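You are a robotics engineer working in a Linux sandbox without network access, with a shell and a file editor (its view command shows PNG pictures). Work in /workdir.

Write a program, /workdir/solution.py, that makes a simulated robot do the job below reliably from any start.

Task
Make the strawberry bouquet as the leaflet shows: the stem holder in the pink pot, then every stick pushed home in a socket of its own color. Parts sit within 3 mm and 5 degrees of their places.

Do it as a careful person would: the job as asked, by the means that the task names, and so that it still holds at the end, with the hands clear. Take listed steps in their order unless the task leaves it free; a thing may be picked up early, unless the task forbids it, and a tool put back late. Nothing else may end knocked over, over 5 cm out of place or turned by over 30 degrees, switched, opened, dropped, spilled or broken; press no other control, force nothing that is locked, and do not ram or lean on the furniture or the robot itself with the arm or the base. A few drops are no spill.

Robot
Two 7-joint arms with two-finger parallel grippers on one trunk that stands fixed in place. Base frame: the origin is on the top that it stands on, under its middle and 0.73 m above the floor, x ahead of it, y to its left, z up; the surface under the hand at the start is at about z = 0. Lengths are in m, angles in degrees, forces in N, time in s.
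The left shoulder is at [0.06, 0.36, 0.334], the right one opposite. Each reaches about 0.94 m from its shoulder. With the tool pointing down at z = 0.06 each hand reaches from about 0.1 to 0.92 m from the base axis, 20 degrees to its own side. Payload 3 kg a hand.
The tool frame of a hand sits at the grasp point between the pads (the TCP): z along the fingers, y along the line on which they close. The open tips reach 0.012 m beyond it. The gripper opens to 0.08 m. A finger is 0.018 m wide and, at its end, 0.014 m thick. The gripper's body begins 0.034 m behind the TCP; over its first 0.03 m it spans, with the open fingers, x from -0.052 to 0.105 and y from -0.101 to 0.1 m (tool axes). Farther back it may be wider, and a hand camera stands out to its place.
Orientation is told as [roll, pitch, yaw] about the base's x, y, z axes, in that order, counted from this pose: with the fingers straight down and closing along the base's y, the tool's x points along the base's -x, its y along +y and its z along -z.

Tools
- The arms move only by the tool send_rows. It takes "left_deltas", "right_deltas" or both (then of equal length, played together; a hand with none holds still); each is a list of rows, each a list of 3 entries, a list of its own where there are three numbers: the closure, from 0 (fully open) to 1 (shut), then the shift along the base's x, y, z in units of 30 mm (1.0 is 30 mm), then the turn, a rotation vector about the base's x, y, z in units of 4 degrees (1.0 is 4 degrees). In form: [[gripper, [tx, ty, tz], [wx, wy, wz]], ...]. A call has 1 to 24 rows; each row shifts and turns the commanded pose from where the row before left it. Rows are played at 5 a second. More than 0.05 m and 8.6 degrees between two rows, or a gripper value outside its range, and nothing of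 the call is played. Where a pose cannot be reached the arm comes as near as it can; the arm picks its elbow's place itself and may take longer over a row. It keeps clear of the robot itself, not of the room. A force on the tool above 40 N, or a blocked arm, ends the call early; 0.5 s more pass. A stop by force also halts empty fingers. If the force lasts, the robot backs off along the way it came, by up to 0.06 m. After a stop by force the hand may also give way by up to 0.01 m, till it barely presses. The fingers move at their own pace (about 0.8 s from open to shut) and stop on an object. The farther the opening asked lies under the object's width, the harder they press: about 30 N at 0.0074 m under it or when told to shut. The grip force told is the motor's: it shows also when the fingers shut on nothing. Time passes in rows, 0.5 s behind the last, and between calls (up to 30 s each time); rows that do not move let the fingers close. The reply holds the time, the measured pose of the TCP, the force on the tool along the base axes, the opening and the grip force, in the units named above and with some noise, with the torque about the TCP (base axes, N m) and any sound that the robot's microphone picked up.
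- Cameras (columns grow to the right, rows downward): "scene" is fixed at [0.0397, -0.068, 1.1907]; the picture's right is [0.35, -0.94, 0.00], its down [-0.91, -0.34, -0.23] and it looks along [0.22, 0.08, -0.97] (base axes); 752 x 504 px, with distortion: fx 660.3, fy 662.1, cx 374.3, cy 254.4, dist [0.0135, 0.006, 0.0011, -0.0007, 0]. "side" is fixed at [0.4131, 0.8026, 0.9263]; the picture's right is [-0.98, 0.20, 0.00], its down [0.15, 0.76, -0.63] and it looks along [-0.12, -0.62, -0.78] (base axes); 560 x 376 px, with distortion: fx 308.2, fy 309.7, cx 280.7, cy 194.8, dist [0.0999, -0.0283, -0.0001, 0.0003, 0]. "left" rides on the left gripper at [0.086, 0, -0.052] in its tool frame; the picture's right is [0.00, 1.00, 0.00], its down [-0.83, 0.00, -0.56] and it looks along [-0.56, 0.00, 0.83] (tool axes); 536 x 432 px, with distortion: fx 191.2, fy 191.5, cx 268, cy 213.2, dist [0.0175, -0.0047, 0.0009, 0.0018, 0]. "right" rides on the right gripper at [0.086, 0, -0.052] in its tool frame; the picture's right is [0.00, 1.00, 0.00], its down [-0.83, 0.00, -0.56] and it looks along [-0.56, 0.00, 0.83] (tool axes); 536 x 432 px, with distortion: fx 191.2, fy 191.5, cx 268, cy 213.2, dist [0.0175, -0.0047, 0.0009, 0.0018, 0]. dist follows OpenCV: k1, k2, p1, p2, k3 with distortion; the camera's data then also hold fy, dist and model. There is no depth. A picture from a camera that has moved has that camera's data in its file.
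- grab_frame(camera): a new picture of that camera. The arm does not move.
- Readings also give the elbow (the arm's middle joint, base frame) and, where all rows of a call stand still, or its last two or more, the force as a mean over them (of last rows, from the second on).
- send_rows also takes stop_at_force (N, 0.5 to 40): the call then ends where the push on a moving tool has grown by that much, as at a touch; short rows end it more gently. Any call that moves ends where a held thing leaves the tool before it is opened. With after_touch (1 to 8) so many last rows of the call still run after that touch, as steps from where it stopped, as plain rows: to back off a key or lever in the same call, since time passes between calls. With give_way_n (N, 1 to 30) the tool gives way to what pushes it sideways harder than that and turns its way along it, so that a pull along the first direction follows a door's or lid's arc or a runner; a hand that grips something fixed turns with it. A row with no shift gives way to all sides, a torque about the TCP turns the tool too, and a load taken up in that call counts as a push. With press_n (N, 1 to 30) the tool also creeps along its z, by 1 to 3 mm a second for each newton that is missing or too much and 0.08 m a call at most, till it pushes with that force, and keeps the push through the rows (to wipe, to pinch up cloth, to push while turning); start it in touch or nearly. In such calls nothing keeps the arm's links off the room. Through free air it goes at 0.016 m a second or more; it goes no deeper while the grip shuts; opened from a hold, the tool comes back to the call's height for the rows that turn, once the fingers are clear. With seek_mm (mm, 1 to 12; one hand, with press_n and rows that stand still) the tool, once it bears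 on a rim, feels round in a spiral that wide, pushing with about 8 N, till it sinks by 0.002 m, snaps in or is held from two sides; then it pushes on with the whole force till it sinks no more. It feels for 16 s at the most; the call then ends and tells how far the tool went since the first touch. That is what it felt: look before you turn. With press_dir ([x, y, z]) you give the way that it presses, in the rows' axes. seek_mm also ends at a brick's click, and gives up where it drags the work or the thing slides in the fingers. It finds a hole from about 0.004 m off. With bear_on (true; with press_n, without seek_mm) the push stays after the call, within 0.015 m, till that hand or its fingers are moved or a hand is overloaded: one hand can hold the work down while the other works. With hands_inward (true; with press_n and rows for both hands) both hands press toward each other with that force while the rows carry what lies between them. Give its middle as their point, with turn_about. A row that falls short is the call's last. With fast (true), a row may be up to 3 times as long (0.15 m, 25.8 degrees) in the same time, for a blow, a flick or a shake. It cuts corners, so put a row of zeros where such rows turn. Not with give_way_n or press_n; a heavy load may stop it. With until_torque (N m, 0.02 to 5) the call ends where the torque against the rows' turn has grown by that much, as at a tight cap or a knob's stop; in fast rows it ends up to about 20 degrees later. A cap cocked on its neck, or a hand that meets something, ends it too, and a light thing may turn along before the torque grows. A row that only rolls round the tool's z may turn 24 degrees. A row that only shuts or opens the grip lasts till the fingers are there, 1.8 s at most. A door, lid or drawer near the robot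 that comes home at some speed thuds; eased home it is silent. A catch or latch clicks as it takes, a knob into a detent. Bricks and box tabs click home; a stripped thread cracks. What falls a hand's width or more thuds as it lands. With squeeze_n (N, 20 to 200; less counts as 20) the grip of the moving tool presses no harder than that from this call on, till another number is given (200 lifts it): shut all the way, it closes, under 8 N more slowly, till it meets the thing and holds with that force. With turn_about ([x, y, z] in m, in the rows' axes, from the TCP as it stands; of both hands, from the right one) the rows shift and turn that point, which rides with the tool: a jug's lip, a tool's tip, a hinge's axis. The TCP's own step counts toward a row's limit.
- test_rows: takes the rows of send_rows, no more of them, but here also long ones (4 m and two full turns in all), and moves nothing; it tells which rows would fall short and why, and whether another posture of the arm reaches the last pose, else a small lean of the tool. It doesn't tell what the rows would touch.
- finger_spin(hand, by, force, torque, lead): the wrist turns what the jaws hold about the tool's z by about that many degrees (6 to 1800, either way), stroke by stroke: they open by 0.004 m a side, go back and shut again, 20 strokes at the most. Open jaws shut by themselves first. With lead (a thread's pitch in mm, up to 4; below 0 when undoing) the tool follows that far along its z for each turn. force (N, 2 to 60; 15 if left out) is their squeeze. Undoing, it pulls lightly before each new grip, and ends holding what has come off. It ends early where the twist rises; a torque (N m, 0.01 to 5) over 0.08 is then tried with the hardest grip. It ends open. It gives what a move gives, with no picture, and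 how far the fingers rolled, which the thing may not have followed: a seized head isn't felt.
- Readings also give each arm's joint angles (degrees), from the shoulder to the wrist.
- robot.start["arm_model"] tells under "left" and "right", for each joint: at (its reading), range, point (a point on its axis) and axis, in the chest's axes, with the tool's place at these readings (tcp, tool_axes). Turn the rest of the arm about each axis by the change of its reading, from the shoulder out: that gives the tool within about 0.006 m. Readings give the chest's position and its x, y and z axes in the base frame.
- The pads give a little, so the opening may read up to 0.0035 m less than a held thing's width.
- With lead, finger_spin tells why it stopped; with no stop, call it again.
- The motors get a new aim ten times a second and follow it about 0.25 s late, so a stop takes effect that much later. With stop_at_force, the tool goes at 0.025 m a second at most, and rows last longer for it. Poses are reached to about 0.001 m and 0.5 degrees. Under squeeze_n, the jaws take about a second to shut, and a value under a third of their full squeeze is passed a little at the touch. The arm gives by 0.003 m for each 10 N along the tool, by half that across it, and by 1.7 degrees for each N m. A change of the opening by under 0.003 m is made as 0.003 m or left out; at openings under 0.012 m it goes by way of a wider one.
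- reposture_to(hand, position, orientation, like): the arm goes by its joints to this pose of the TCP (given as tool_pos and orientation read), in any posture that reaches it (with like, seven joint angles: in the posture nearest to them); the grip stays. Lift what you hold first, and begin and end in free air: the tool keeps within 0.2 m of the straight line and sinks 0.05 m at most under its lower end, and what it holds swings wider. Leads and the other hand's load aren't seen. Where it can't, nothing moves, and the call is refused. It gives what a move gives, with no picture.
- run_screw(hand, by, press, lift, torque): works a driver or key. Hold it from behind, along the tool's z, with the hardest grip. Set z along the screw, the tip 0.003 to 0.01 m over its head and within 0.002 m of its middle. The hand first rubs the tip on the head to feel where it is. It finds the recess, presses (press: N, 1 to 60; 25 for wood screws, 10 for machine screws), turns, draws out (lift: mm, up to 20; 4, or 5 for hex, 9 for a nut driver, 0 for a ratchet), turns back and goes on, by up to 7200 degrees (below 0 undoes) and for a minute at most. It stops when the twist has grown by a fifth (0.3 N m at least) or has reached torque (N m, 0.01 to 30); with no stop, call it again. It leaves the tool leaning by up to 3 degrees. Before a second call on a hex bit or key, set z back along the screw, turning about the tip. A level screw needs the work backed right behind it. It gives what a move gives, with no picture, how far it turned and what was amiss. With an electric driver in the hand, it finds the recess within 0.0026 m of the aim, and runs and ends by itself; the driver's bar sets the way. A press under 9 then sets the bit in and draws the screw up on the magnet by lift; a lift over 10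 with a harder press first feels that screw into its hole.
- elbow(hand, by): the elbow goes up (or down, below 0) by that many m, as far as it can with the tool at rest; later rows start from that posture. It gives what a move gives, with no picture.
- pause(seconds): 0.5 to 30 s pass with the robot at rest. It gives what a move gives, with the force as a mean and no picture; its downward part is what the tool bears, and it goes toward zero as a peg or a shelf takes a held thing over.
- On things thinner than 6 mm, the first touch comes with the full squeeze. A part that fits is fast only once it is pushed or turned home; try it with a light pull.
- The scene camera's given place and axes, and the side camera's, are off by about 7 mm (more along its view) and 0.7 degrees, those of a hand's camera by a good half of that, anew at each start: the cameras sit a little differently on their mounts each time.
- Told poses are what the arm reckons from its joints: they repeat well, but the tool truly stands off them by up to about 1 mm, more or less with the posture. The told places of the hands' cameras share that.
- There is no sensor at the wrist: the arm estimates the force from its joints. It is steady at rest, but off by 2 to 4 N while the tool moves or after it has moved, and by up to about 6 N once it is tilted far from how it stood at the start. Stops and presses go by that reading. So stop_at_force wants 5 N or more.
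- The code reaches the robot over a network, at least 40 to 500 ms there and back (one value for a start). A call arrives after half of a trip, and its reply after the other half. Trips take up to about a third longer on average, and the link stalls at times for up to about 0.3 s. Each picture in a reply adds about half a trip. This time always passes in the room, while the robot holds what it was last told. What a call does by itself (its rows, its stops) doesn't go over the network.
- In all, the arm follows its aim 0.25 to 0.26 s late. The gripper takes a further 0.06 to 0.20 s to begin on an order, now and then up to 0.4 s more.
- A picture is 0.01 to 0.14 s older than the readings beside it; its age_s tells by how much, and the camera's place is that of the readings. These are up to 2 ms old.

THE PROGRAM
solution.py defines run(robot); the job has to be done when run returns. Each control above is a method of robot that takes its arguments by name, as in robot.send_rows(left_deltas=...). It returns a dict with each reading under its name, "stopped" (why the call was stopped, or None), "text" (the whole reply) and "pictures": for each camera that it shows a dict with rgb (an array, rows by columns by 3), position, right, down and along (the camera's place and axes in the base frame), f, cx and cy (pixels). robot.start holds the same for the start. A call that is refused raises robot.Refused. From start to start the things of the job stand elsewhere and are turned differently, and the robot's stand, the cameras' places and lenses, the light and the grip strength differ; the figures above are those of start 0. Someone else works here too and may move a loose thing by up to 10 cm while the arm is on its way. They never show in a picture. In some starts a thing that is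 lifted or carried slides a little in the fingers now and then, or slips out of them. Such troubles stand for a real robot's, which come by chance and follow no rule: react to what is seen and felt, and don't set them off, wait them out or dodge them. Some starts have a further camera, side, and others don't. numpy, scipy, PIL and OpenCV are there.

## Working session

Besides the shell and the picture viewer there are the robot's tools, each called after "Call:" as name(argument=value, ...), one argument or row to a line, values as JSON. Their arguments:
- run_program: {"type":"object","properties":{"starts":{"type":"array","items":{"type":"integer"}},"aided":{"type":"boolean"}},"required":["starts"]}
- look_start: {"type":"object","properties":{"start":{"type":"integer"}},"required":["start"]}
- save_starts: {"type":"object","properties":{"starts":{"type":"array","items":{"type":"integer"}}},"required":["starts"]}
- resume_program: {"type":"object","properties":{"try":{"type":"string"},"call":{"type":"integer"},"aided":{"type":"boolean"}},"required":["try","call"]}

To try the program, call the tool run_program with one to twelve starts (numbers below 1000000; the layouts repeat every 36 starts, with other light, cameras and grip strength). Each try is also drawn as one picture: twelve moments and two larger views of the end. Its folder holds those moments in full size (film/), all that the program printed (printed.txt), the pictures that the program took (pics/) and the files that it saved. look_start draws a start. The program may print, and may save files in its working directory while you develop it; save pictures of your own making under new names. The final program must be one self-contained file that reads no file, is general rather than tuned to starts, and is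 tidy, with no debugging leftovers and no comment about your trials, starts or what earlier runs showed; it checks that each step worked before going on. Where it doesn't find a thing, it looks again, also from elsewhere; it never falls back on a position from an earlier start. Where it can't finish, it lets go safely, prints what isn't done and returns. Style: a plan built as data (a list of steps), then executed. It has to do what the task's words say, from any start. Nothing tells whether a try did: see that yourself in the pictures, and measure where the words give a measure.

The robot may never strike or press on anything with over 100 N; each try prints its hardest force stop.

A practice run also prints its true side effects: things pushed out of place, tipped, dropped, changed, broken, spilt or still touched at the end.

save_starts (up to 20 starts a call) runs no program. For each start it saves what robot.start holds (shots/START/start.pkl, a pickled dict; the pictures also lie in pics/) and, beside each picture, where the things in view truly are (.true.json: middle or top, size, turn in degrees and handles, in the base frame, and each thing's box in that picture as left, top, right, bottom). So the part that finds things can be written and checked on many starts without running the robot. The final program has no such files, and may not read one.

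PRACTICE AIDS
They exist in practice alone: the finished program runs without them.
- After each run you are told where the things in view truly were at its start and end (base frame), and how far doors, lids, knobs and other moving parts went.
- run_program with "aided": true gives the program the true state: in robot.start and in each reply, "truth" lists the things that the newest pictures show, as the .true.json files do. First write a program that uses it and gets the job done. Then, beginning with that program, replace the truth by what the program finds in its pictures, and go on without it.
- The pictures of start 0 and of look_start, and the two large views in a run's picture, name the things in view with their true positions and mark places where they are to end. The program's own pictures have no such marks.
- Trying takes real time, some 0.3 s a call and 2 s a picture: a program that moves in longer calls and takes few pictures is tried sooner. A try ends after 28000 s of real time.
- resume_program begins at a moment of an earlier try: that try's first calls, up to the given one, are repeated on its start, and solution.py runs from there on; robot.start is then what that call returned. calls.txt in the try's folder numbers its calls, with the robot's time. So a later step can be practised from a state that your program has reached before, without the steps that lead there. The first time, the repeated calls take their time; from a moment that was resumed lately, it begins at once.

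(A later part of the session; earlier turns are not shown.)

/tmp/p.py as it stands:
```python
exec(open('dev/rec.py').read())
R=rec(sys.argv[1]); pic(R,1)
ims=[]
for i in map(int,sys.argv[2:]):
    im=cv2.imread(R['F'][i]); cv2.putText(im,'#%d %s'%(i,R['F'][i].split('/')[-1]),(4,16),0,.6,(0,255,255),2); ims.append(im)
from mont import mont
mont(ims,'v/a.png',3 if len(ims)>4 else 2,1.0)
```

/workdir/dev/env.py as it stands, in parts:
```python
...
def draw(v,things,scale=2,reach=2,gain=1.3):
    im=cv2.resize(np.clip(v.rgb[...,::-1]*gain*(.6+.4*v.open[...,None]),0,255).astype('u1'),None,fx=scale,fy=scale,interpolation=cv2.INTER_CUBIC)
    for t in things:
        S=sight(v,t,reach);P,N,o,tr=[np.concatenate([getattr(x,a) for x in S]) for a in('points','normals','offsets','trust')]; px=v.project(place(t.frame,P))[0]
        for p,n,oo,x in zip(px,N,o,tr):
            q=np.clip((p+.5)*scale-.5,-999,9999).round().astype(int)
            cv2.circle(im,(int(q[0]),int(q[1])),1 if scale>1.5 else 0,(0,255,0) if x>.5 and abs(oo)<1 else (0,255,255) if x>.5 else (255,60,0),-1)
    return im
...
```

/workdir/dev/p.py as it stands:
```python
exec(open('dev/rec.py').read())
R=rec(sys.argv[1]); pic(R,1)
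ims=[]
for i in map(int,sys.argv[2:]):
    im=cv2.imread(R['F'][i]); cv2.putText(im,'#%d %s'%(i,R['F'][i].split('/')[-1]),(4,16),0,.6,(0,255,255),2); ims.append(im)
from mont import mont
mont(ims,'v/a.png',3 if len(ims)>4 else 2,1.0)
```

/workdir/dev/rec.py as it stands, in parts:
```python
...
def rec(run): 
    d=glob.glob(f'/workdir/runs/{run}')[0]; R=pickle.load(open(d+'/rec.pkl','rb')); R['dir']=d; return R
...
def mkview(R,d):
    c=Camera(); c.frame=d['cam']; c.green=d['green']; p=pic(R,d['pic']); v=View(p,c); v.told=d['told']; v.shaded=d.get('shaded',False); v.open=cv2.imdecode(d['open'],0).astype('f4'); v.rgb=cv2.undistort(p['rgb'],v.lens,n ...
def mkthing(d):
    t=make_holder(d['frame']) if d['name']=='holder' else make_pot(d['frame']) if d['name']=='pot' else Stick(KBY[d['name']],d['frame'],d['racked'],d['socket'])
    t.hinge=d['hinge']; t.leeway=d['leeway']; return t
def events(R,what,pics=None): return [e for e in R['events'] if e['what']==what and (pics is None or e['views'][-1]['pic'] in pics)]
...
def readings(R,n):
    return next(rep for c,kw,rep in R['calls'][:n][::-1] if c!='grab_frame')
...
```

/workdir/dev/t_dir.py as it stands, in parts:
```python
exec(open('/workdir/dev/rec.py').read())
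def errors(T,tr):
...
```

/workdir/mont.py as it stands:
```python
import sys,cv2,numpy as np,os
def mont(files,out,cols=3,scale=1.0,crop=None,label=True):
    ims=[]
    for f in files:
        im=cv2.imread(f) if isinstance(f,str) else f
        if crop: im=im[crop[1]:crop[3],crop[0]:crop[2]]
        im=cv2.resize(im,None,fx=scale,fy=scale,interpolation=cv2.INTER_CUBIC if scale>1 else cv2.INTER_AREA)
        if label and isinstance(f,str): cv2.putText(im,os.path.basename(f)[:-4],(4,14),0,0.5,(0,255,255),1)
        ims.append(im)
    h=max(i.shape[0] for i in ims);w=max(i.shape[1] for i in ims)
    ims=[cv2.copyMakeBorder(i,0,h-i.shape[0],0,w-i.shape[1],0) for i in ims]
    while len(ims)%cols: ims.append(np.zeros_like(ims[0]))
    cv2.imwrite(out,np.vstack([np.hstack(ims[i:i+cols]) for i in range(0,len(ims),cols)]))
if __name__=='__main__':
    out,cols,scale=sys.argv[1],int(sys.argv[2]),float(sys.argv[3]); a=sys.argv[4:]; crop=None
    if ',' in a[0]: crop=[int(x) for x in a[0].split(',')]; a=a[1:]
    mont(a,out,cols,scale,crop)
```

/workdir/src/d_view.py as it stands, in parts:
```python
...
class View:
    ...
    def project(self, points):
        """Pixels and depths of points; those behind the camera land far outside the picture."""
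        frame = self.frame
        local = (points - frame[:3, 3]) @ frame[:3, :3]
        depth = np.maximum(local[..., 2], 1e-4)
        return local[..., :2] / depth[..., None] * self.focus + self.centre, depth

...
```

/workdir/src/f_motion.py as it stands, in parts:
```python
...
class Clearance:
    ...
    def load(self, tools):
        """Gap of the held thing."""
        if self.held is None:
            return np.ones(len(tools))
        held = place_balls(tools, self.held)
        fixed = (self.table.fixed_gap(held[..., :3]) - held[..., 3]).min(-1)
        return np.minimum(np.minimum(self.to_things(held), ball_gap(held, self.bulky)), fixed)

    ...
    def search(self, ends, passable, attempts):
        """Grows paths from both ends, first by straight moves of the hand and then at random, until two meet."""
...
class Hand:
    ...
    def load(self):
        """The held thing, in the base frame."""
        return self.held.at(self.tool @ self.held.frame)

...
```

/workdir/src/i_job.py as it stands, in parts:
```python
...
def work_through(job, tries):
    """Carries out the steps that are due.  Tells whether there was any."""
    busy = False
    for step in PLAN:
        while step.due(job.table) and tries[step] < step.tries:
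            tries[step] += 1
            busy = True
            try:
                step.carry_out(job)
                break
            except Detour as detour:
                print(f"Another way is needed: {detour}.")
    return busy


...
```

View /workdir/v/a.png

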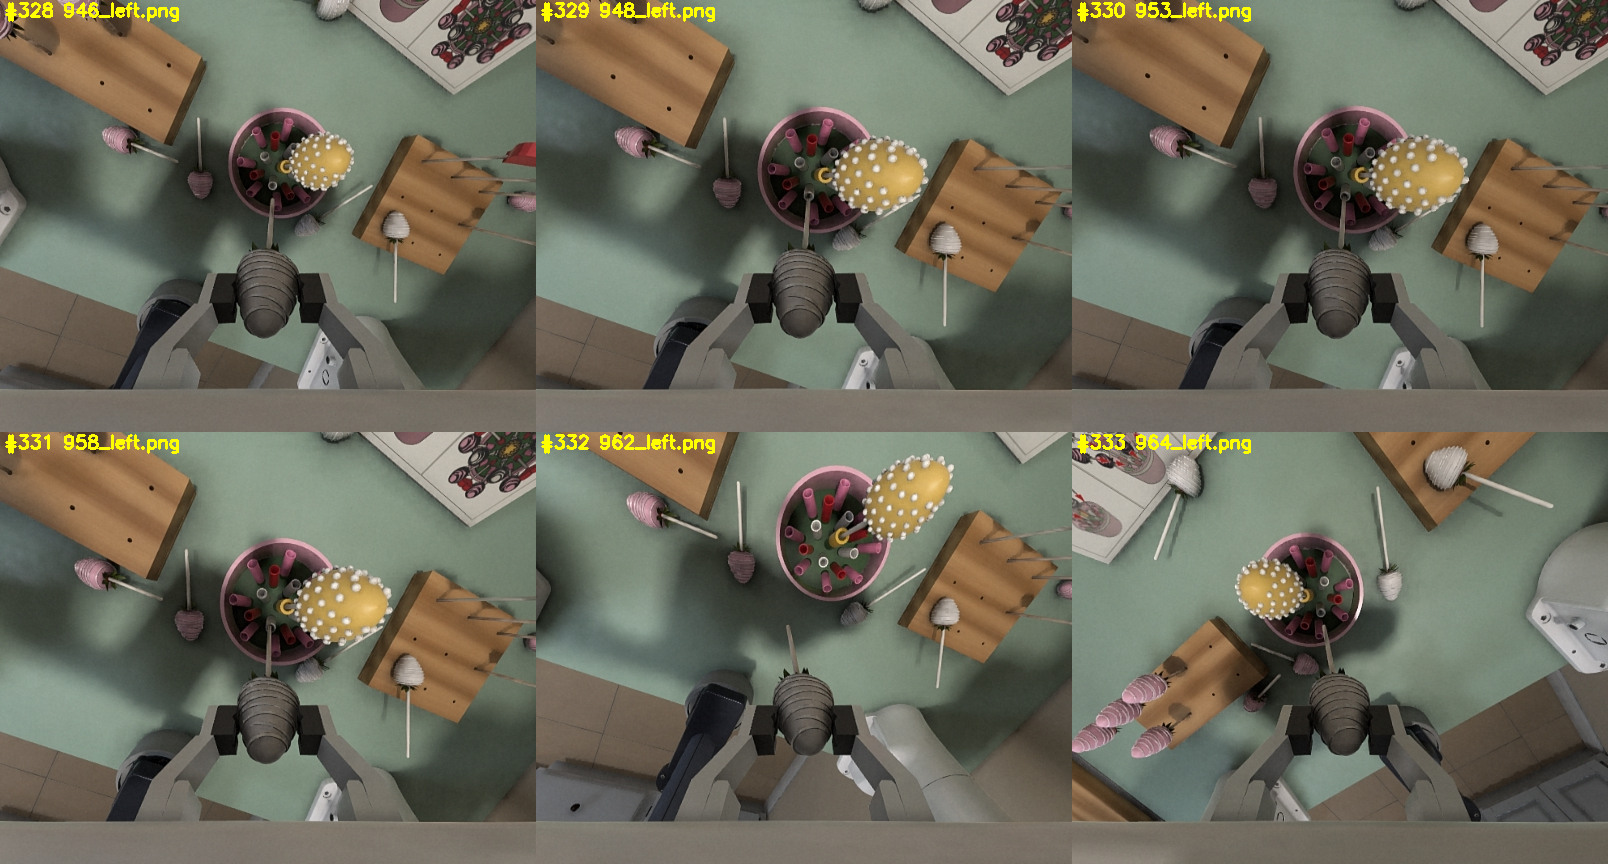

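```bash
cd /workdir && cat > /tmp/a.py <<'E'
exec(open('dev/rec.py').read())
R=rec(sys.argv[1]); ims=[]
for e in events(R,'hold',list(map(int,sys.argv[2:]))):
    v=mkview(R,e['views'][-1]); t=mkthing(e['after']); im=draw(v,[t],5,gain=1.6)
    px=v.project(np.array([t.position,t.tip]))[0]; c=px.mean(0).clip(70,[466,362]).astype(int)
    im=im[(c[1]-70)*5:(c[1]+70)*5,(c[0]-45)*5:(c[0]+45)*5].copy(); cv2.putText(im,'#%d'%v.pic,(4,16),0,.6,(0,255,255),2); ims.append(im)
mont(ims,'v/a.png',4,1.0)
E
cp /tmp/a.py dev/holdpic.py; python3 dev/holdpic.py 036_start192 323 324 327 332; cat src/d_view.py
```

```text
# ---------------------------------------------------------------------------- pictures

# Colours as log-chroma (rose, blue) relative to the table's green, and their spreads.
COLOURS = {"table": (0, 0, 0.035, 0.07), "leaf": (-0.30, -0.35, 0.12, 0.14), "white": (0.18, 0.07, 0.04, 0.06),
           "gold": (0.15, -0.50, 0.055, 0.25), "wood": (0.30, -0.22, 0.04, 0.11), "pink": (0.42, 0.16, 0.07, 0.06),
           "rose": (0.74, 0.28, 0.14, 0.08), "red": (1.25, 0.03, 0.30, 0.14)}
SHADE = {name: index for index, name in enumerate(COLOURS)}
PALETTE = np.array(list(COLOURS.values()), np.float32)
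ROSES = np.arange(-0.27, 0.05, 0.01)  # where a camera may show the table's green


def colour_shares(tones):
    """From (..., rose, blue, log brightness), the likelihood of each of the colours."""
    grain = (1.5 * np.exp(-tones[..., 2:])) ** 2
    misfit = sum((tones[..., i:i + 1] - PALETTE[:, i]) ** 2 / (PALETTE[:, i + 2] ** 2 + grain) for i in (0, 1))
    likely = 1 / (1 + misfit / 6) ** 4
    return likely / (likely.sum(-1, keepdims=True) + 0.01)


def sample(image, pixels):
    """The image between its pixels; zero outside."""
    flat = np.clip(pixels.reshape(-1, 2), -9, 9999).astype(np.float32)
    rows = np.resize(flat, (len(flat) // 1024 + 1, 1024, 2)) if len(flat) else np.zeros((1, 1, 2), np.float32)
    values = cv2.remap(image, rows, None, cv2.INTER_LINEAR).reshape((-1,) + image.shape[2:])
    return values[:len(flat)].reshape(pixels.shape[:-1] + image.shape[2:])


def ridge(middle, one_side, other_side, shaded=False):
    """How much a spot looks like a pale thin line between its two neighbours; a shaded line may be the darker."""
    one, two = middle - one_side, middle - other_side
    peak = np.where(one * two > 0, np.sign(one) * np.minimum(np.abs(one), np.abs(two)), 0)
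    to_white = PALETTE[SHADE["white"], :2] - (one_side + other_side)[..., :2] / 2
    paler = (peak[..., :2] * to_white).sum(-1) / (norm(to_white) + 0.05)
    return np.maximum(np.maximum(peak[..., 2], (-0.5 if shaded else 0.3) * peak[..., 2]) + 3 * paler, 0)


class Camera(Thing):
    """Its frame is the correction to its told place; it also remembers how it shows the table's green."""

    def __init__(self):
        super().__init__(pose(), leeway([3, 3, 6], 0.4))
        self.green, self.counts = np.array([-0.13, -0.14], np.float32), np.zeros(len(ROSES) - 1)

    def balance(self, tones):
        """Counts the tones from the table's colour: the greenest of those that this camera has often shown."""
        some = tones[::4, ::4].reshape(-1, 3)
        some = some[some[:, 2] > 3.8, :2]
        self.counts += np.histogram(some[:, 0], ROSES)[0]
        rose = ROSES[1 + np.argmax(ndimage.gaussian_filter1d(self.counts, 1) * np.exp(-ROSES[1:] / 0.05))]
        for _ in range(3):
            near = some[(np.abs(some - [rose, self.green[1]]) < [0.06, 0.16]).all(1)]
            self.green = ((near.sum(0) + 300 * self.green) / (len(near) + 300)).astype(np.float32)
        tones[..., :2] -= self.green


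def camera_frame(picture):
    axes = np.array([picture[key] for key in ("right", "down", "along")]).T
    return pose(picture["position"], Rotation.from_matrix(axes).as_matrix())


class View:
    """A picture, freed of distortion, and where it was taken from."""

    def __init__(self, picture, camera):
        self.camera, self.wobble = camera, Thing(pose(), leeway(0.6, 0.08))
        self.told = camera_frame(picture)
        self.bodies = np.zeros((0, 4))  # balls of the robot and of its load at that moment
        self.shaded = False  # whether shafts may lie in a shadow that misses the ground behind them
        self.focus = np.array([picture["f"], picture.get("fy", picture["f"])])
        self.centre = np.array([picture["cx"], picture["cy"]])
        self.lens = np.array([[self.focus[0], 0, self.centre[0]], [0, self.focus[1], self.centre[1]], [0, 0, 1]])
        rgb = np.asarray(picture["rgb"], np.float32)
        maps = cv2.initUndistortRectifyMap(self.lens, np.array(picture.get("dist", np.zeros(5)), float), None,
                                           self.lens, rgb.shape[1::-1], cv2.CV_32FC1)
        rgb = cv2.GaussianBlur(cv2.remap(rgb, *maps, cv2.INTER_CUBIC), (0, 0), 0.7)
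        red, green, blue = np.moveaxis(np.log(np.maximum(rgb, 0) + 4), -1, 0)
        self.tones = np.dstack([red - green + (blue - green) / 3, blue - green, (red + green + blue) / 3])
        camera.balance(self.tones)
        self.open = cv2.erode(cv2.remap(np.ones(rgb.shape[:2], np.float32), *maps, cv2.INTER_NEAREST),
                              np.ones((5, 5)), borderValue=0)

    @property
    def frame(self):
        return self.told @ self.camera.frame @ self.wobble.frame

    @cached_property
    def shares(self):
        return np.round(255 * colour_shares(self.tones)).astype(np.uint8)

    def colours(self, pixels, shades=slice(None)):
        """The likelihood of the colours at these pixels."""
        return sample(self.shares[..., shades], pixels).reshape(pixels.shape[:-1] + (-1,)) / np.float32(255)

    @cached_property
    def ridges(self):
        def moved(step):
            return cv2.warpAffine(self.tones, np.column_stack([np.eye(2), step]), self.open.shape[::-1])
        steps = [width * heading(angle)[:2] for width in (3, 6) for angle in np.arange(4) * np.pi / 4]
        strength = np.max([ridge(self.tones, moved(step), moved(-step)) for step in steps], 0)
        return cv2.GaussianBlur(cv2.dilate(np.minimum(strength / 0.25, 1).astype(np.float32), np.ones((2, 2))), (0, 0), 1)

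    def lines(self, pixels):
        """How much a shaft shows at these pixels."""
        return sample(self.ridges, pixels)

    def project(self, points):
        """Pixels and depths of points; those behind the camera land far outside the picture."""
        frame = self.frame
        local = (points - frame[:3, 3]) @ frame[:3, :3]
        depth = np.maximum(local[..., 2], 1e-4)
        return local[..., :2] / depth[..., None] * self.focus + self.centre, depth

    def paint(self, mask, points, grow=0):
        """Clears the mask where the convex body spanned by the points is seen."""
        pixels, depth = self.project(points)
        if (depth > 0.01).sum() > 2:
            hull = cv2.convexHull(np.round(pixels[depth > 0.01]).astype(np.int32))
            cv2.fillConvexPoly(mask, hull, 0)
            if grow:
                cv2.polylines(mask, [hull], True, 0, 2 * grow)

    def paint_balls(self, mask, some, grow=0.0):
        octagon = rings([(1, 0)], 8)
        for ball in some[self.project(some[:, :3])[1] > some[:, 3] + 0.01]:
            self.paint(mask, ball[:3] + octagon @ axes_from(ball[:3] - self.frame[:3, 3]).T * (ball[3] + grow) * 1.08)

    def hide_gripper(self, tool, opening):
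        for points in both_fingers(FINGER_CORNERS, opening).reshape(-1, 8, 3):
            self.paint(self.open, place(tool, points), 4)
        self.open[int(self.project(place(tool, np.array([[21, 0, -34]]) * MM))[0][0, 1]) - 8:] = 0

    def relative_to(self, frame):
        """The same picture, with its place told in another frame."""
        twin = copy.copy(self)
        twin.told = invert(frame) @ self.told
        return twin

    def clear_for(self, thing, others):
        """The same picture, less the parts where other balls come before the thing."""
        twin, own = copy.copy(self), thing.balls()
        (pixels, depth), (own_pixels, own_depth) = self.project(others[:, :3]), self.project(own[:, :3])
        apart = (norm(pixels[:, None] - own_pixels) / self.focus[0] - (others[:, 3] / depth)[:, None] - own[:, 3] / own_depth)
        before = ((apart < 0.04) & (depth[:, None] < own_depth)).any(1)
        twin.open = self.open.copy()
        twin.paint_balls(twin.open, others[before], 0.5 * MM)
        return twin


def fuse(views, points, look, masks=None, doubt=0.3):
    """The mean of look(view, pixels) over the views that show the points; near views count more."""
    total, count = 0, doubt
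    for view, mask in zip(views, masks or [view.open for view in views]):
        pixels, _ = view.project(points)
        weight = sample(mask, pixels) / (1 + (norm(points - view.frame[:3, 3]) / 0.45) ** 4)
        values = look(view, pixels)
        weight = weight.reshape(weight.shape + (1,) * (values.ndim - weight.ndim))
        total, count = total + weight * values, count + weight
    return total / count


# ---------------------------------------------------------------------------- fitting things to pictures

def outline(view, thing, solid, spacing=4.0):
    """Points on the solid's outline, in the thing's frame, and the outward normals in the picture."""
    pixels, depth = view.project(place(thing.frame, solid.points))
    if depth.min() < 0.02 or (pixels.min(0) > view.open.shape[::-1]).any() or (pixels.max(0) < 0).any():
        return np.zeros((0, 3)), np.zeros((0, 2))
    hull = cv2.convexHull(pixels.astype(np.float32), returnPoints=False)[:, 0]
    after = np.roll(hull, -1)
    sides = pixels[after] - pixels[hull]
    ends = np.cumsum(norm(sides))
    count = int(np.clip(ends[-1] / spacing, 8, 80))
    along = (np.arange(count) + 0.5) * ends[-1] / count
    side = np.searchsorted(ends, along)
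    share = (1 - (ends[side] - along) / norm(sides)[side])[:, None]
    share = share / depth[after[side], None] / (share / depth[after[side], None] + (1 - share) / depth[hull[side], None])
    points = solid.points[hull[side]] * (1 - share) + solid.points[after[side]] * share
    return points, unit(sides[side])[:, ::-1] * [1, -1]


def best_offsets(strength, steps, reach):
    """Where each row of responses peaks, and how much it is to be trusted."""
    peak = np.argmax(strength * np.exp(-0.5 * (steps / reach) ** 2), 1)
    near = np.abs(steps - steps[peak, None]) < 2.1
    top = (strength * near).max(1, keepdims=True)
    weights = np.maximum(strength - 0.4 * top, 0) * near + 1e-9
    return (weights * steps).sum(1) / weights.sum(1), top[:, 0] ** 2 / (top[:, 0] ** 2 + 0.1 ** 2)


def find_edges(view, pixels, normals, shades, reach):
    """Looks along the normals for the place where the colour ends."""
    steps = np.arange(-int(1.5 * reach) - 4, int(1.5 * reach) + 5.0)
    spots = pixels[:, None] + normals[:, None] * steps[:, None]
    tones = sample(view.tones, spots)
    inside = np.take_along_axis(colour_shares(tones), shades[:, None, None], 2)[..., 0]
    change = norm((tones[:, 4:-2] - tones[:, 2:-4]) * [2.5, 1.5, 0.7])
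    ends = np.maximum(inside[:, :-6] + inside[:, 1:-5] - inside[:, 5:-1] - inside[:, 6:], 0) / 2
    shown = sample(view.open, spots)
    return best_offsets(change * ends * shown[:, :-6] * shown[:, 6:], steps[3:-3], reach)


def shaft_strength(view, spots, sideways):
    tones = sample(view.tones, np.array([spots, spots + sideways, spots - sideways]))
    return ridge(*tones, view.shaded) * sample(view.open, spots)


@dataclass
class Sightings:
    """Points of a thing, and how far off along their normals a picture shows them."""
    points: np.ndarray
    normals: np.ndarray
    offsets: np.ndarray
    trust: np.ndarray
    weight: float = 1.0
    swell: float = 1e-3  # how far all the offsets may be off together


def sight_outlines(view, thing, reach):
    outlines = [outline(view, thing, solid) for solid in thing.solids]
    points, normals = (np.vstack(part) for part in zip(*outlines))
    shades = np.repeat([SHADE[solid.colour] for solid in thing.solids], [len(part) for part, _ in outlines])
    pixels, _ = view.project(place(thing.frame, points))
    per_mm = MM * view.focus[0] / norm(thing.position - view.frame[:3, 3])
    return Sightings(points, normals, *find_edges(view, pixels, normals, shades, reach),
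                     min(1, per_mm ** -2), 0.2 + 0.3 * per_mm)


def sight_shaft(view, stick, reach):
    """Sightings of the shaft's middle line and, where it ends before green, of its tip."""
    points, eye = np.outer(-span(*stick.shaft, 4 * MM), EZ), (invert(stick.frame) @ view.frame)[:3, 3]
    pixels, depth = view.project(place(stick.frame, points))
    length = norm(pixels[-1] - pixels[0])
    if depth.min() < 0.02 or length < 10:
        return []
    along = (pixels[-1] - pixels[0]) / length
    normal = along[::-1] * [1, -1]
    sideways = (1.2 * SHAFT_RADIUS * view.focus[0] / depth + 2)[:, None, None] * normal
    steps = np.arange(-int(1.5 * reach) - 1, int(1.5 * reach) + 1.1, 0.5)
    offsets, trust = best_offsets(shaft_strength(view, pixels[:, None] + normal * steps[:, None], sideways), steps, reach)
    bare = np.nonzero((eye[2] < 0) | (norm(across(eye, unit(points[:-1] - eye))) > 18 * MM))[0]  # not behind the head
    found = [Sightings(points[bare], np.tile(normal, (len(bare), 1)), offsets[bare], trust[bare],
                       min(3, 1.5 * length / len(points)))]
    if not stick.standing:
        steps = np.arange(-int(3 * reach) - 5, int(3 * reach) + 6.0)
        spots = pixels[-1] + along * steps[:, None] + normal * np.median(offsets[-5:-1])
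        line = shaft_strength(view, spots, sideways[-1])
        drop = np.maximum(line[2:-4] - line[4:-2], 0) * np.maximum(1 - 2 * line[6:] / (line[:-6] + 1e-6), 0)
        around = np.array([spots[6:], spots[3:-3] + sideways[-1], spots[3:-3] - sideways[-1]])
        drop *= (colour_shares(sample(view.tones, around))[..., :2].sum(-1) * sample(view.open, around)).min(0)
        found.append(Sightings(points[-1:], along[None], *best_offsets(1.5 * drop[None], steps[3:-3], 2 * reach), 5))
    return found


def sight(view, thing, reach):
    return [sight_outlines(view, thing, reach)] + (sight_shaft(view, thing, reach) if thing.shaft else [])


def support(thing, views, unseen=0.0):
    """The shares of its outline, and of its shaft, that the pictures bear out; unseen where they show too little."""
    found, expected = np.full(2, 4.0 * unseen), np.full(2, 4.0)
    for view in views:
        for part, seen in enumerate(sight(view, thing, 2)[:2]):
            shown = sample(view.open, view.project(place(thing.frame, seen.points))[0]).sum()
            hidden = 0.5 * unseen * (len(seen.points) - shown)
            expected[part] += shown + hidden
            found[part] += seen.trust @ np.exp(-(seen.offsets / (1.2 + seen.swell, 0.8)[part]) ** 2) + unseen * hidden
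    return found / expected


def coloured(stick, view):
    """The share of its head that shows in its colour; a half where the picture shows too little."""
    pixels, _ = view.project(place(stick.frame, stick.core))
    shown, tones = sample(view.open, pixels), sample(view.tones, pixels)
    if stick.kind.colour != "white":  # glare has no colour
        shown = shown * (tones[:, 2] < 5.4)
    if not stick.kind.flat:  # seen from its shaft's side, a berry hides behind its leaves
        shown = shown * np.clip(1.6 + 2.4 * unit(view.frame[:3, 3] - stick.position) @ stick.axis, 0, 1) ** 3
    return (colour_shares(tones)[:, SHADE[stick.kind.colour]] @ shown + 1) / (shown.sum() + 2)


def evidence(thing, view, unseen=0.5):
    """From 0 to 1, how well the picture bears out the thing's pose; what it does not show counts as unseen."""
    outline_share, shaft_share = support(thing, [view], unseen)
    if not thing.kind:
        return outline_share
    return (2 * outline_share + shaft_share) / 3 * min(1, 2 * coloured(thing, view)) * min(1, shaft_share / 0.2) ** 2


def shows_tip(view, stick):
    return any(tip.trust[0] > 0.4 and abs(tip.offsets[0]) < 1 for tip in sight_shaft(view, stick, 2)[1:])


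def nearest_views(views, point, count=9):
    return sorted(views, key=lambda view: norm(view.frame[:3, 3] - point))[:count]


def slopes_of(view, thing, seen):
    """How the sighted points move along their normals with a twist of the thing and of the camera."""
    in_camera = invert(view.frame) @ thing.frame
    local = place(in_camera, seen.points)
    pull = seen.normals * view.focus / local[:, 2:]
    pull = np.column_stack([pull, -(pull * local[:, :2]).sum(1) / local[:, 2]])
    own, lens = pull @ (in_camera @ thing.hinge)[:3, :3], -np.hstack([pull, np.cross(local, pull)])
    levers = place(invert(thing.hinge), seen.points)
    return {thing: np.hstack([own, np.cross(levers, own)]), view.camera: lens, view.wobble: lens}


def fit(things, views, reaches=(5, 3, 2, 1.5), loose=None, freedom=1.0):
    """Moves the loose ones among things, cameras and wobbles until the outlines match the pictures."""
    loose = list(things) if loose is None else loose
    first = [item.frame for item in loose]
    block = {item: np.arange(6) + 6 * i for i, item in enumerate(loose)}
    stiffness = np.concatenate([item.leeway * freedom for item in loose]) ** -2.0
    twists = np.zeros(len(stiffness))
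    for reach in reaches:
        terms = []
        for view, thing in itertools.product(views, things):
            for seen in sight(view, thing, reach):
                if seen.trust.sum() > 0.1:
                    slopes = {item: slope for item, slope in slopes_of(view, thing, seen).items() if item in block}
                    terms.append((np.concatenate([block[item] for item in slopes]), np.hstack(list(slopes.values())),
                                  seen.offsets, seen.trust * seen.weight, seen.swell))
        step = np.zeros(len(twists))
        for scale in (reach, reach / 2, reach / 3):
            matrix, vector = np.diag(stiffness), -stiffness * twists
            for columns, slope, offsets, trust, swell in terms:
                weight = trust / (1 + ((offsets - slope @ step[columns]) / max(scale, 0.6)) ** 2)
                weighted = (slope - weight @ slope / (weight.sum() + swell ** -2)).T * weight
                matrix[np.ix_(columns, columns)] += weighted @ slope
                vector[columns] += weighted @ offsets
            step = np.linalg.solve(matrix, vector)
        twists += step
        for item, frame in zip(loose, first):
            item.frame = twisted(frame @ item.hinge, twists[block[item]]) @ invert(item.hinge)
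```

View /workdir/v/a.png

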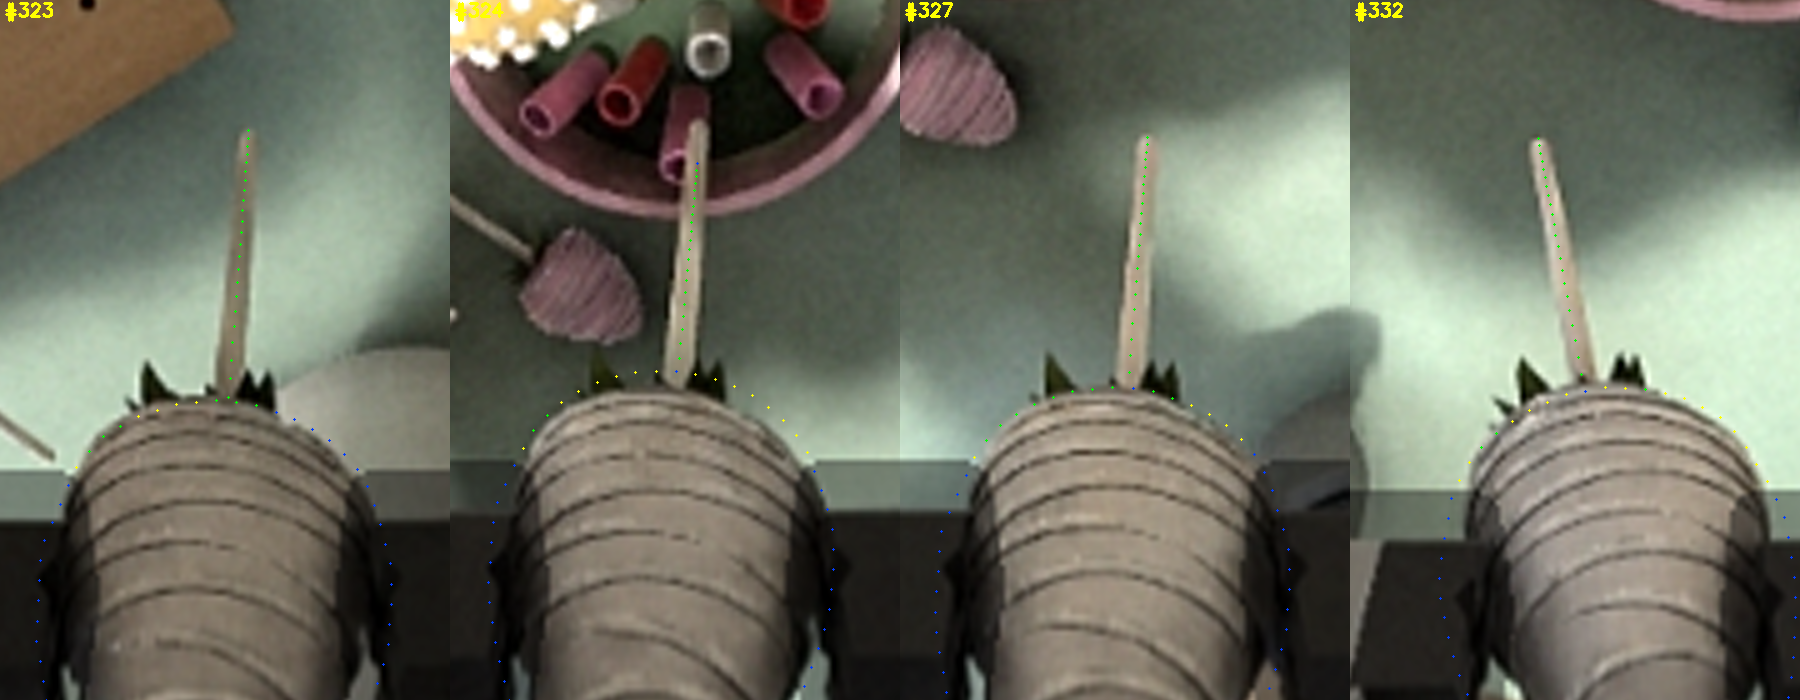

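```bash
cd /workdir && cat > /tmp/a.py <<'E'
exec(open('dev/rec.py').read())
R=rec('036_start192'); n=0; out=[]
for i,(c,kw,rep) in enumerate(R['calls'][:905]):
    n+=c=='grab_frame'
    if i>=858: out.append('#%d'%n if c=='grab_frame' else '%s%.1f%s'%(c[0],rep['left_opening']*1e3,'!' if rep['stopped'] else ''))
print(' '.join(out))
for i in range(897,903): c,kw,rep=R['calls'][i]; print(i,c,rep.get('left_tool_pos'),rep.get('left_orientation'),rep.get('left_force'),str(rep.get('stopped'))[:100],[l for l in rep['text'].split('\n') if 'sound' in l.lower()])
E
python3 /tmp/a.py
```

```text
s51.6 #322 s51.6 s32.5 s31.3 r31.3 r31.3 #323 r31.3 r31.3 #324 s31.3! #325 s31.3! s31.3! s31.3 s31.3 #326 s31.3 r31.3 #327 r31.3 #328 s31.3! #329 s31.3! s31.3! s31.3 s31.3 #330 s31.3 s31.3! s31.3 s30.4 #331 s28.1 r28.1 #332 r28.1 #333 s28.1! s28.1 r28.1 r28.1 r28.1 r28.1 r28.1
897 grab_frame None None None None []
898 send_rows [0.2224, -0.0261, 0.2084] [-1.8, 19.3, 141.0] [-1.2, -1.2, 0.8] stopped in row 8 (left hand): the force on the tool changed by as much as was asked; the commanded p []
899 send_rows [0.2136, -0.0266, 0.2367] [-1.8, 19.3, 141.5] [-0.1, -1.7, -0.9] None []
900 reposture_to [0.2131, -0.0269, 0.2966] [-1.8, 19.3, 141.6] [-1.4, -1.5, -0.5] None []
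901 reposture_to [0.2135, -0.0263, 0.367] [-1.8, 19.3, 141.6] [-0.4, -1.2, -0.4] None []
902 reposture_to [0.4879, 0.1327, 0.4446] [3.5, -4.1, -108.6] [-1.9, -1.1, 0.8] None []
```

```bash
cd /workdir && cat > dev/t_open.py <<'E'
exec(open('dev/rec.py').read())
import re
for d in sorted(sum([glob.glob('runs/%s*'%p) for p in sys.argv[1:]],[])):
    if not os.path.exists(d+'/rec.pkl'): continue
    R=pickle.load(open(d+'/rec.pkl','rb')); L=open(d+'/log.txt').read().split('\n'); out=[]; w=None
    for i,l in enumerate(L):
        m=re.search(r'(PICK|TAKE) (\w+) (\w+) .* set \[(\d+),(-?\d+)',l)
        if m: kind=m[3]; ang=m[5]; head=m[4]=='0'
        m=re.search(r'shut ([\d.]+) of',l)
        if m: w=float(m[1])
        m=re.search(r'INSERT (\w+) \d+ cost \S+ call (\d+)',l)
        if m:
            o=readings(R,int(m[2]))[m[1]+'_opening']*1e3; seg=[]
            for x in L[i+1:]:
                if 'stands#' in x or x[:1].isalpha(): break
                if 'touch' in x: seg.append(x.split()[-1])
            ok='True' in x
            if abs(w-o)>.35 or not ok and 'slid' not in x or len(seg)>1: out.append('%s%s %.1f>%.1f %s%s'%(kind[0],ang,w,o,'/'.join(seg),'' if ok else ' X:'+x[-14:]))
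    print(d[5:],' | '.join(out))
E
python3 dev/t_open.py 034 035 036 2>&1 | cut -c1-700
```

```text
034_start145 w10 32.8>32.4 6.9
034_start146 w50 32.6>32.6 6.1 X:81] lean 2.9   | p-30 32.6>33.0 8.9 | p-20 32.6>33.0  X:n the fingers. | p-20 32.6>33.0 8.6
034_start147 
034_start149 p-10 32.1>31.7 8.2 | p-20 32.3>32.3  X:othing moved). | p30 33.0>33.0 9.5 X:64] lean 1.7  
034_start150 
034_start152 w-20 33.1>33.3  X:othing moved). | w-20 33.1>33.3  X:othing moved). | w-20 33.1>33.3  X:othing moved). | p30 32.5>32.9  X:n the fingers. | p-20 31.6>31.5  X: no clear way.
034_start153 
034_start154 w-30 32.1>31.9 28.1/27.2/28.2 X:nd its socket. | w-30 32.1>32.1  X:nds no bottom.
034_start167 r0 11.5>11.5 34.4/8.2
034_start169 w50 32.6>32.6 4.8 X:.8] lean 2.2  
034_start172 r-30 11.8>11.5  X:othing moved). | p30 32.5>32.5  X:measured one). | p30 32.5>31.9  X:n the fingers. | p30 32.5>31.9  X:othing moved). | p30 32.5>31.9  X:n the fingers. | p30 32.5>31.4  X:othing moved). | p30 32.5>31.1  X:n the fingers. | p30 32.5>31.1 8.1 | p40 33.0>33.0  X:othing moved). | p30 32.8>32.8  X:othing moved).
035_start148 w60 32.3>32.3 14.8/32.6 X:n the fingers. | w60 32.3>32.2 14.9/14.3/33.0 X:nd its socket. | w60 32.3>32.2 15.9/7.3 X:3,2.5] tilt -3 | w59 32.6>32.6 7.1 X:6,1.5] tilt -5 | p30 32.6>32.6 8.3 X:,-0.3] tilt -3
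035_start149 r0 12.2>11.5 8.6 | p-10 32.1>31.5 9.0 | p-20 32.1>32.1  X:othing moved). | p30 32.8>32.8  X:othing moved). | p30 32.8>32.8  X:nds no bottom. | p30 32.8>32.3  X:n the fingers. | p30 32.8>32.1  X:n the fingers. | p30 32.8>32.1 8.5 | p-30 31.7>31.7  X:othing moved).
035_start150 w-30 31.5>31.5 11.9/11.7/37.2 X:nd its socket. | w-30 31.5>31.1 10.5 | w0 32.5>32.9 8.4 | w40 32.5>32.5 6.6 X:2,-1.4] tilt 2 | p30 31.1>31.5  X:othing moved). | p30 31.1>31.5 8.2 X:3,0.2] tilt -3 | p60 31.1>31.5  X:n the fingers.
035_start153 r0 11.8>11.6 34.5/8.7
035_start154 p-20 32.7>32.1 8.7 | p-20 32.9>32.3  X:n the fingers. | p-20 32.9>32.1  X:n the fingers. | p-20 32.9>32.1 11.3/11.3/37.3 X:nd its socket. | p-20 32.9>31.9 10.1 | p30 31.4>31.5 34.4/8.2
035_start172 p40 32.5>32.2 38.3/36.9 X:nds no bottom. | p40 32.5>31.9  X:n the fingers. | p40 32.5>31.9  X:othing moved).
036_start187 
036_start191 g10 32.6>32.2 6.3 | r0 11.5>11.3 2.9/4.3/41.1/2.3 X:n the fingers. | r0 11.5>11.3 1.8/3.7/40.4/11.7/10.7 X:.7 roll -41.8  | p-30 33.1>32.4 8.8 | p-10 32.9>32.9  X:othing moved). | p-10 32.9>32.9  X:othing moved). | p-10 32.9>32.9  X:othing moved).
036_start192 w-10 32.5>31.3 2.7/3.9/15.2 X:n the fingers. | w-10 32.5>31.3 2.4/4.4/41.1/15.3 X:n the fingers. | w-10 32.5>28.1 6.7 X:to the socket.
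036_start193 w-10 32.5>32.8 34.7/9.3
036_start194 r-20 11.9>11.6 35.8/35.8/6.9 X:.2 roll -11.1  | p-30 32.2>32.5  X:othing moved). | p-10 32.5>32.8  X:othing moved). | p-10 32.5>32.8  X:othing moved). | p40 32.5>31.9 8.7
036_start195 p-30 32.0>32.2 35.1/9.0
036_start199 g60 32.3>32.1  X:nds no bottom. | g60 32.3>32.1  X:nds no bottom. | g60 32.3>32.1  X:nds no bottom. | g60 32.3>32.1  X:nds no bottom. | g60 32.3>32.1  X:othing moved). | g60 32.3>32.1  X:nds no bottom. | g60 32.3>32.1  X:nds no bottom. | g60 32.3>32.1  X:nds no bottom. | p-10 32.1>32.1  X:othing moved). | p-10 32.1>32.1  X:othing moved). | p10 33.0>33.0  X:othing moved). | p10 33.0>32.5  X:n the fingers. | p10 33.0>32.1  X:n the fingers. | p10 33.0>32.1  X:n the fingers. | p10 33.0>31.7  X:n the fingers. | p30 31.5>31.5  X: no clear way. | p-10 32.3>32.5  X:othing moved). | p-10 32.3>32.5  X:othing moved). | p-10 32.3>32.5  X:othing moved). | p30 32.3>32.5  X: no clear way. | p3
036_start200 g0 32.6>31.8 6.9 | w-10 32.9>32.9 34.6/8.8 | w59 33.3>32.9 7.2 X:46] lean 2.4   | p-10 32.2>32.6  X:n the fingers. | p-10 31.8>32.2  X:n the fingers.
036_start202 w50 32.6>32.1 9.3 X:.6] lean 3.7  
036_start209 w60 33.0>33.0 6.5 X:79] lean 0.9  
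```

```bash
cd /workdir && grep -n "^[A-Z]\|SURVEY\|PICK\|INSERT\|TAKE\|SET DOWN\|DRAG\|DRAW" runs/036_start199/log.txt | cut -c1-105 | sed 's/Another way is needed/AW/; s/ cost.*call/ c/' | awk -F: '{k=$2$3; if(k==p){n++} else {if(n)print "   x"n+1; n=0; print}; p=k}' | head -130
```

```text
1:59 SURVEY pics 1-14 sticks 17 loose 7 planted 0 seated False
2:59   PICK left holder [.398,.152,.0] set [0,0,0,0,0,0,0] c 35
5:Setback: the left hand has lost its load.
6:160 SURVEY pics 16-29 sticks 17 loose 7 planted 0 seated False
7:160   PICK left holder [.226,-.006,.05] set [0,0,0,0,0,0,0] c 82
9:Setback: a thing is not where it was seen.
10:249 SURVEY pics 31-44 sticks 17 loose 7 planted 0 seated False
11:249   PICK left holder [.227,-.011,.05] set [0,0,0,0,0,0,0] c 127
13:Setback: a thing is not where it was seen.
14:330 SURVEY pics 46-59 sticks 17 loose 7 planted 0 seated False
15:330   PICK right holder [.23,-.009,.05] set [0,0,0,0,0,0,0] c 168
17:Setback: a thing is not where it was seen.
18:413 SURVEY pics 61-74 sticks 17 loose 7 planted 0 seated False
19:413   PICK right holder [.23,-.009,.05] set [0,0,0,0,0,0,0] c 210
21:Setback: a thing is not where it was seen.
22:495 SURVEY pics 76-89 sticks 17 loose 7 planted 0 seated False
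23:495   PICK right holder [.226,-.006,.05] set [0,0,0,0,0,0,0] c 253
25:Setback: a thing is not where it was seen.
26:575 SURVEY pics 91-104 sticks 17 loose 7 planted 0 seated False
27:575   PICK left holder [.226,-.007,.05] set [0,0,0,0,0,0,0] c 294
29:Setback: a thing is not where it was seen.
30:655 SURVEY pics 106-119 sticks 17 loose 7 planted 0 seated False
31:655   PICK left holder [.227,-.006,.05] set [0,0,0,0,0,0,0] c 336
33:Setback: a thing is not where it was seen.
34:740 SURVEY pics 121-134 sticks 17 loose 7 planted 0 seated False
35:740   PICK left holder [.226,-.008,.05] set [0,0,0,0,0,0,0] c 380
37:Setback: a thing is not where it was seen.
38:826 SURVEY pics 136-149 sticks 17 loose 7 planted 0 seated True
39:826   PICK right gold [.279,-.24,.119] set [0,60,330,0,4,0,8] c 423
43:865   INSERT right 0 c 435
51:AW: the stick finds no bottom.
53:884   INSERT right 0 c 445
61:AW: the stick finds no bottom.
63:905   INSERT right 0 c 456
71:AW: the stick finds no bottom.
73:925   INSERT right 0 c 467
81:AW: the stick finds no bottom.
83:946   INSERT right 0 c 478
85:AW: the right hand was held up (refused: it found no way there; nothing moved).
88:AW: the stick is not where it was between the hands.
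90:982   INSERT right 0 c 493
98:AW: the stick finds no bottom.
100:1007   INSERT right 0 c 507
102:AW: the stick has slid in the fingers.
104:1020   INSERT right 0 c 514
112:AW: the stick finds no bottom.
114:1040   INSERT right 0 c 525
122:AW: the stick finds no bottom.
123:1061   SET DOWN [.409,.391,.025] call 536
125:1138 SURVEY pics 177-190 sticks 17 loose 8 planted 0 seated False
126:1138   PICK left gold [.407,.392,.017] set [40,110,165,0,2,0,9] c 577
131:AW: the stick cannot be made out between the hands.
132:1264 SURVEY pics 194-207 sticks 16 loose 7 planted 0 seated False
133:1276   SET DOWN [.368,.485,.019] call 637
135:1354 SURVEY pics 208-221 sticks 17 loose 8 planted 0 seated False
136:1354   PICK right holder [.307,.1,.0] set [0,0,0,0,0,0,0] c 680
141:1385   SET DOWN [.234,-.001,.097] call 689
144:1397   PICK left gold [.377,.438,.016] set [55,90,225,0,2,0,9] c 694
147:Setback: the left hand has lost its load.
148:1485 SURVEY pics 226-239 sticks 17 loose 8 planted 0 seated True
149:1485   PICK left gold [.36,.461,.016] set [35,81,-136,1,4,0,6] c 742
154:1536   TAKE right gold [.355,-.074,.352] set [0,-10,210,0,4,0,8] c 760
157:1556   INSERT right 0 c 769
159:AW: the stick has slid in the fingers.
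161:1563   INSERT right 0 c 774
171:1579   PICK left white [.219,-.242,.12] set [0,20,0,0,4,0,8] c 783
175:1612   INSERT left 4 c 795
185:1631   PICK left white [.223,-.303,.12] set [0,10,300,0,4,0,8] c 805
189:1654   INSERT left 3 c 814
199:1675   PICK left white [.203,-.125,.016] set [70,90,180,0,2,0,9] c 825
205:AW: the stick has turned in the fingers.
208:AW: the stick is not where it was between the hands.
211:AW: the stick cannot be made out between the hands.
   x2
217:1828   TAKE right white [.412,-.02,.397] set [0,10,150,0,4,0,8] c 889
220:1848   INSERT right 2 c 898
230:1866   PICK left white [.462,-.023,.017] set [63,102,-101,1,6,1,9] c 907
236:AW: the stick cannot be made out between the hands.
240:1940   TAKE right white [.37,.072,.328] set [0,20,300,0,4,0,8] c 940
243:1958   INSERT right 1 c 948
253:1981   PICK left red [.341,-.297,.148] set [0,10,0,0,4,0,8] c 959
257:2015   INSERT left 8 c 972
267:2032   PICK left red [.281,-.297,.148] set [0,20,0,0,4,0,8] c 981
271:2053   INSERT left 5 c 989
281:2070   PICK right red [.446,-.15,.007] set [56,90,91,5,8,-1,9] c 998
287:2116   TAKE left red [.291,-.039,.398] set [0,40,180,0,4,0,8] c 1019
290:2138   INSERT left 7 c 1028
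292:AW: the stick has slid in the fingers.
294:2152   INSERT left 7 c 1036
296:AW: the stick has slid in the fingers.
298:2162   INSERT left 7 c 1043
308:2179   PICK right red [.463,-.089,.007] set [45,90,89,-3,8,2,9] c 1053
312:Setback: the right hand has lost its load.
313:2285 SURVEY pics 308-321 sticks 17 loose 4 planted 8 seated True
314:2285   PICK left red [.464,-.092,.007] set [114,-98,-91,7,9,0,8] c 1111
318:Setback: the left hand has lost its load.
319:2394 SURVEY pics 324-337 sticks 17 loose 4 planted 8 seated True
320:2394 DRAG right red [.332,-.013,.007] by [.04,.004,.0] z [-.43,.25,-.87] c 1166
322:2511 SURVEY pics 339-352 sticks 17 loose 4 planted 8 seated True
323:2511 DRAG right red [.365,-.009,.007] by [.035,.019,.0] z [-.24,.24,-.94] c 1219
325:2630 SURVEY pics 354-367 sticks 17 loose 4 planted 8 seated True
326:2630   PICK right red [.396,.009,.007] set [32,-80,-90,4,9,-1,8] c 1276
331:AW: the stick has turned in the fingers.
334:2713   TAKE left red [.373,.028,.324] set [0,50,180,0,4,0,8] c 1310
337:2733   INSERT left 6 c 1319
347:2761   PICK right pink [.282,.259,.092] set [0,-10,255,0,4,0,8] c 1333
351:2799   INSERT right 13 c 1346
353:AW: the right hand was held up (refused: it found no way there; nothing moved).
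355:2812   INSERT right 13 c 1350
357:AW: the right hand was held up (refused: it found no way there; nothing moved).
359:2821   INSERT right 10 c 1353
369:2840   PICK right pink [.285,.317,.091] set [0,10,135,0,4,0,8] c 1362
373:2863   INSERT right 16 c 1370
383:2883   PICK right pink [.227,.321,.092] set [0,10,120,0,4,0,8] c 1380
387:2909   INSERT right 13 c 1390
389:AW: the right hand was held up (refused: it found no way there; nothing moved).
391:2922   INSERT right 13 c 1393
396:AW: the stick has slid in the fingers.
398:2946   INSERT right 13 c 1404
400:AW: the stick has slid in the fingers.
405:2973   INSERT right 13 c 1413
407:AW: the stick has slid in the fingers.
410:2998   INSERT right 13 c 1423
412:AW: the stick has slid in the fingers.
414:AW: the right hand was held up (refused: it found no way there; nothing moved).
   x6
431:3033   SET DOWN [.367,-.392,.059] call 1432
432:3115 SURVEY pics 400-413 sticks 17 loose 4 planted 11 seated True
433:3115   PICK right pink [.289,.38,.091] set [0,30,150,0,4,0,8] c 1480
437:3147   INSERT right 13 c 1490
```

```bash
cd /workdir && sed -n 2,10p runs/036_start199/log.txt | cut -c1-150;  sed -n 43,50p runs/036_start199/log.txt | cut -c1-150; python3 dev/p.py 036_start199 15 18 21 30 153 183
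```

```text
59   PICK left holder [.398,.152,.0] set [0,0,0,0,0,0,0] cost 0.1 exit 1 call 35
76     see#15 holder  ev 0.66 [] d [-0.7,0.9,0.9] 0deg 
83     shut 13.7 of 16.0 grips 29.3 0.0
Setback: the left hand has lost its load.
160 SURVEY pics 16-29 sticks 17 loose 7 planted 0 seated False
160   PICK left holder [.226,-.006,.05] set [0,0,0,0,0,0,0] cost 0.1 exit 1 call 82
178     see#30 holder NOT SEEN ev 0.19 [] d [0.0,0.0,0.0] 0deg 
Setback: a thing is not where it was seen.
249 SURVEY pics 31-44 sticks 17 loose 7 planted 0 seated False
865   INSERT right 0 cost 0.0 call 435
869     hold#152 was 0.13 ev 0.38 [.44,.26,.65] dtip [0.1,0.7,-0.4] TIP
869     see#152 pot  ev 0.50 [] d [0.0,0.0,0.0] 0deg 
869     see#152 holder  ev 0.38 [] d [0.0,0.0,0.0] 0deg 
872     hold#153 was 0.33 ev 0.42 [.47,.31,.65] dtip [-1.6,0.4,1.9] 
872     see#153 pot  ev 0.49 [] d [0.0,0.0,0.0] 0deg 
872     see#153 holder  ev 0.35 [] d [0.0,0.0,0.0] 0deg 
872     off [-0.1,-1.3,5.2] ang 0.1
```

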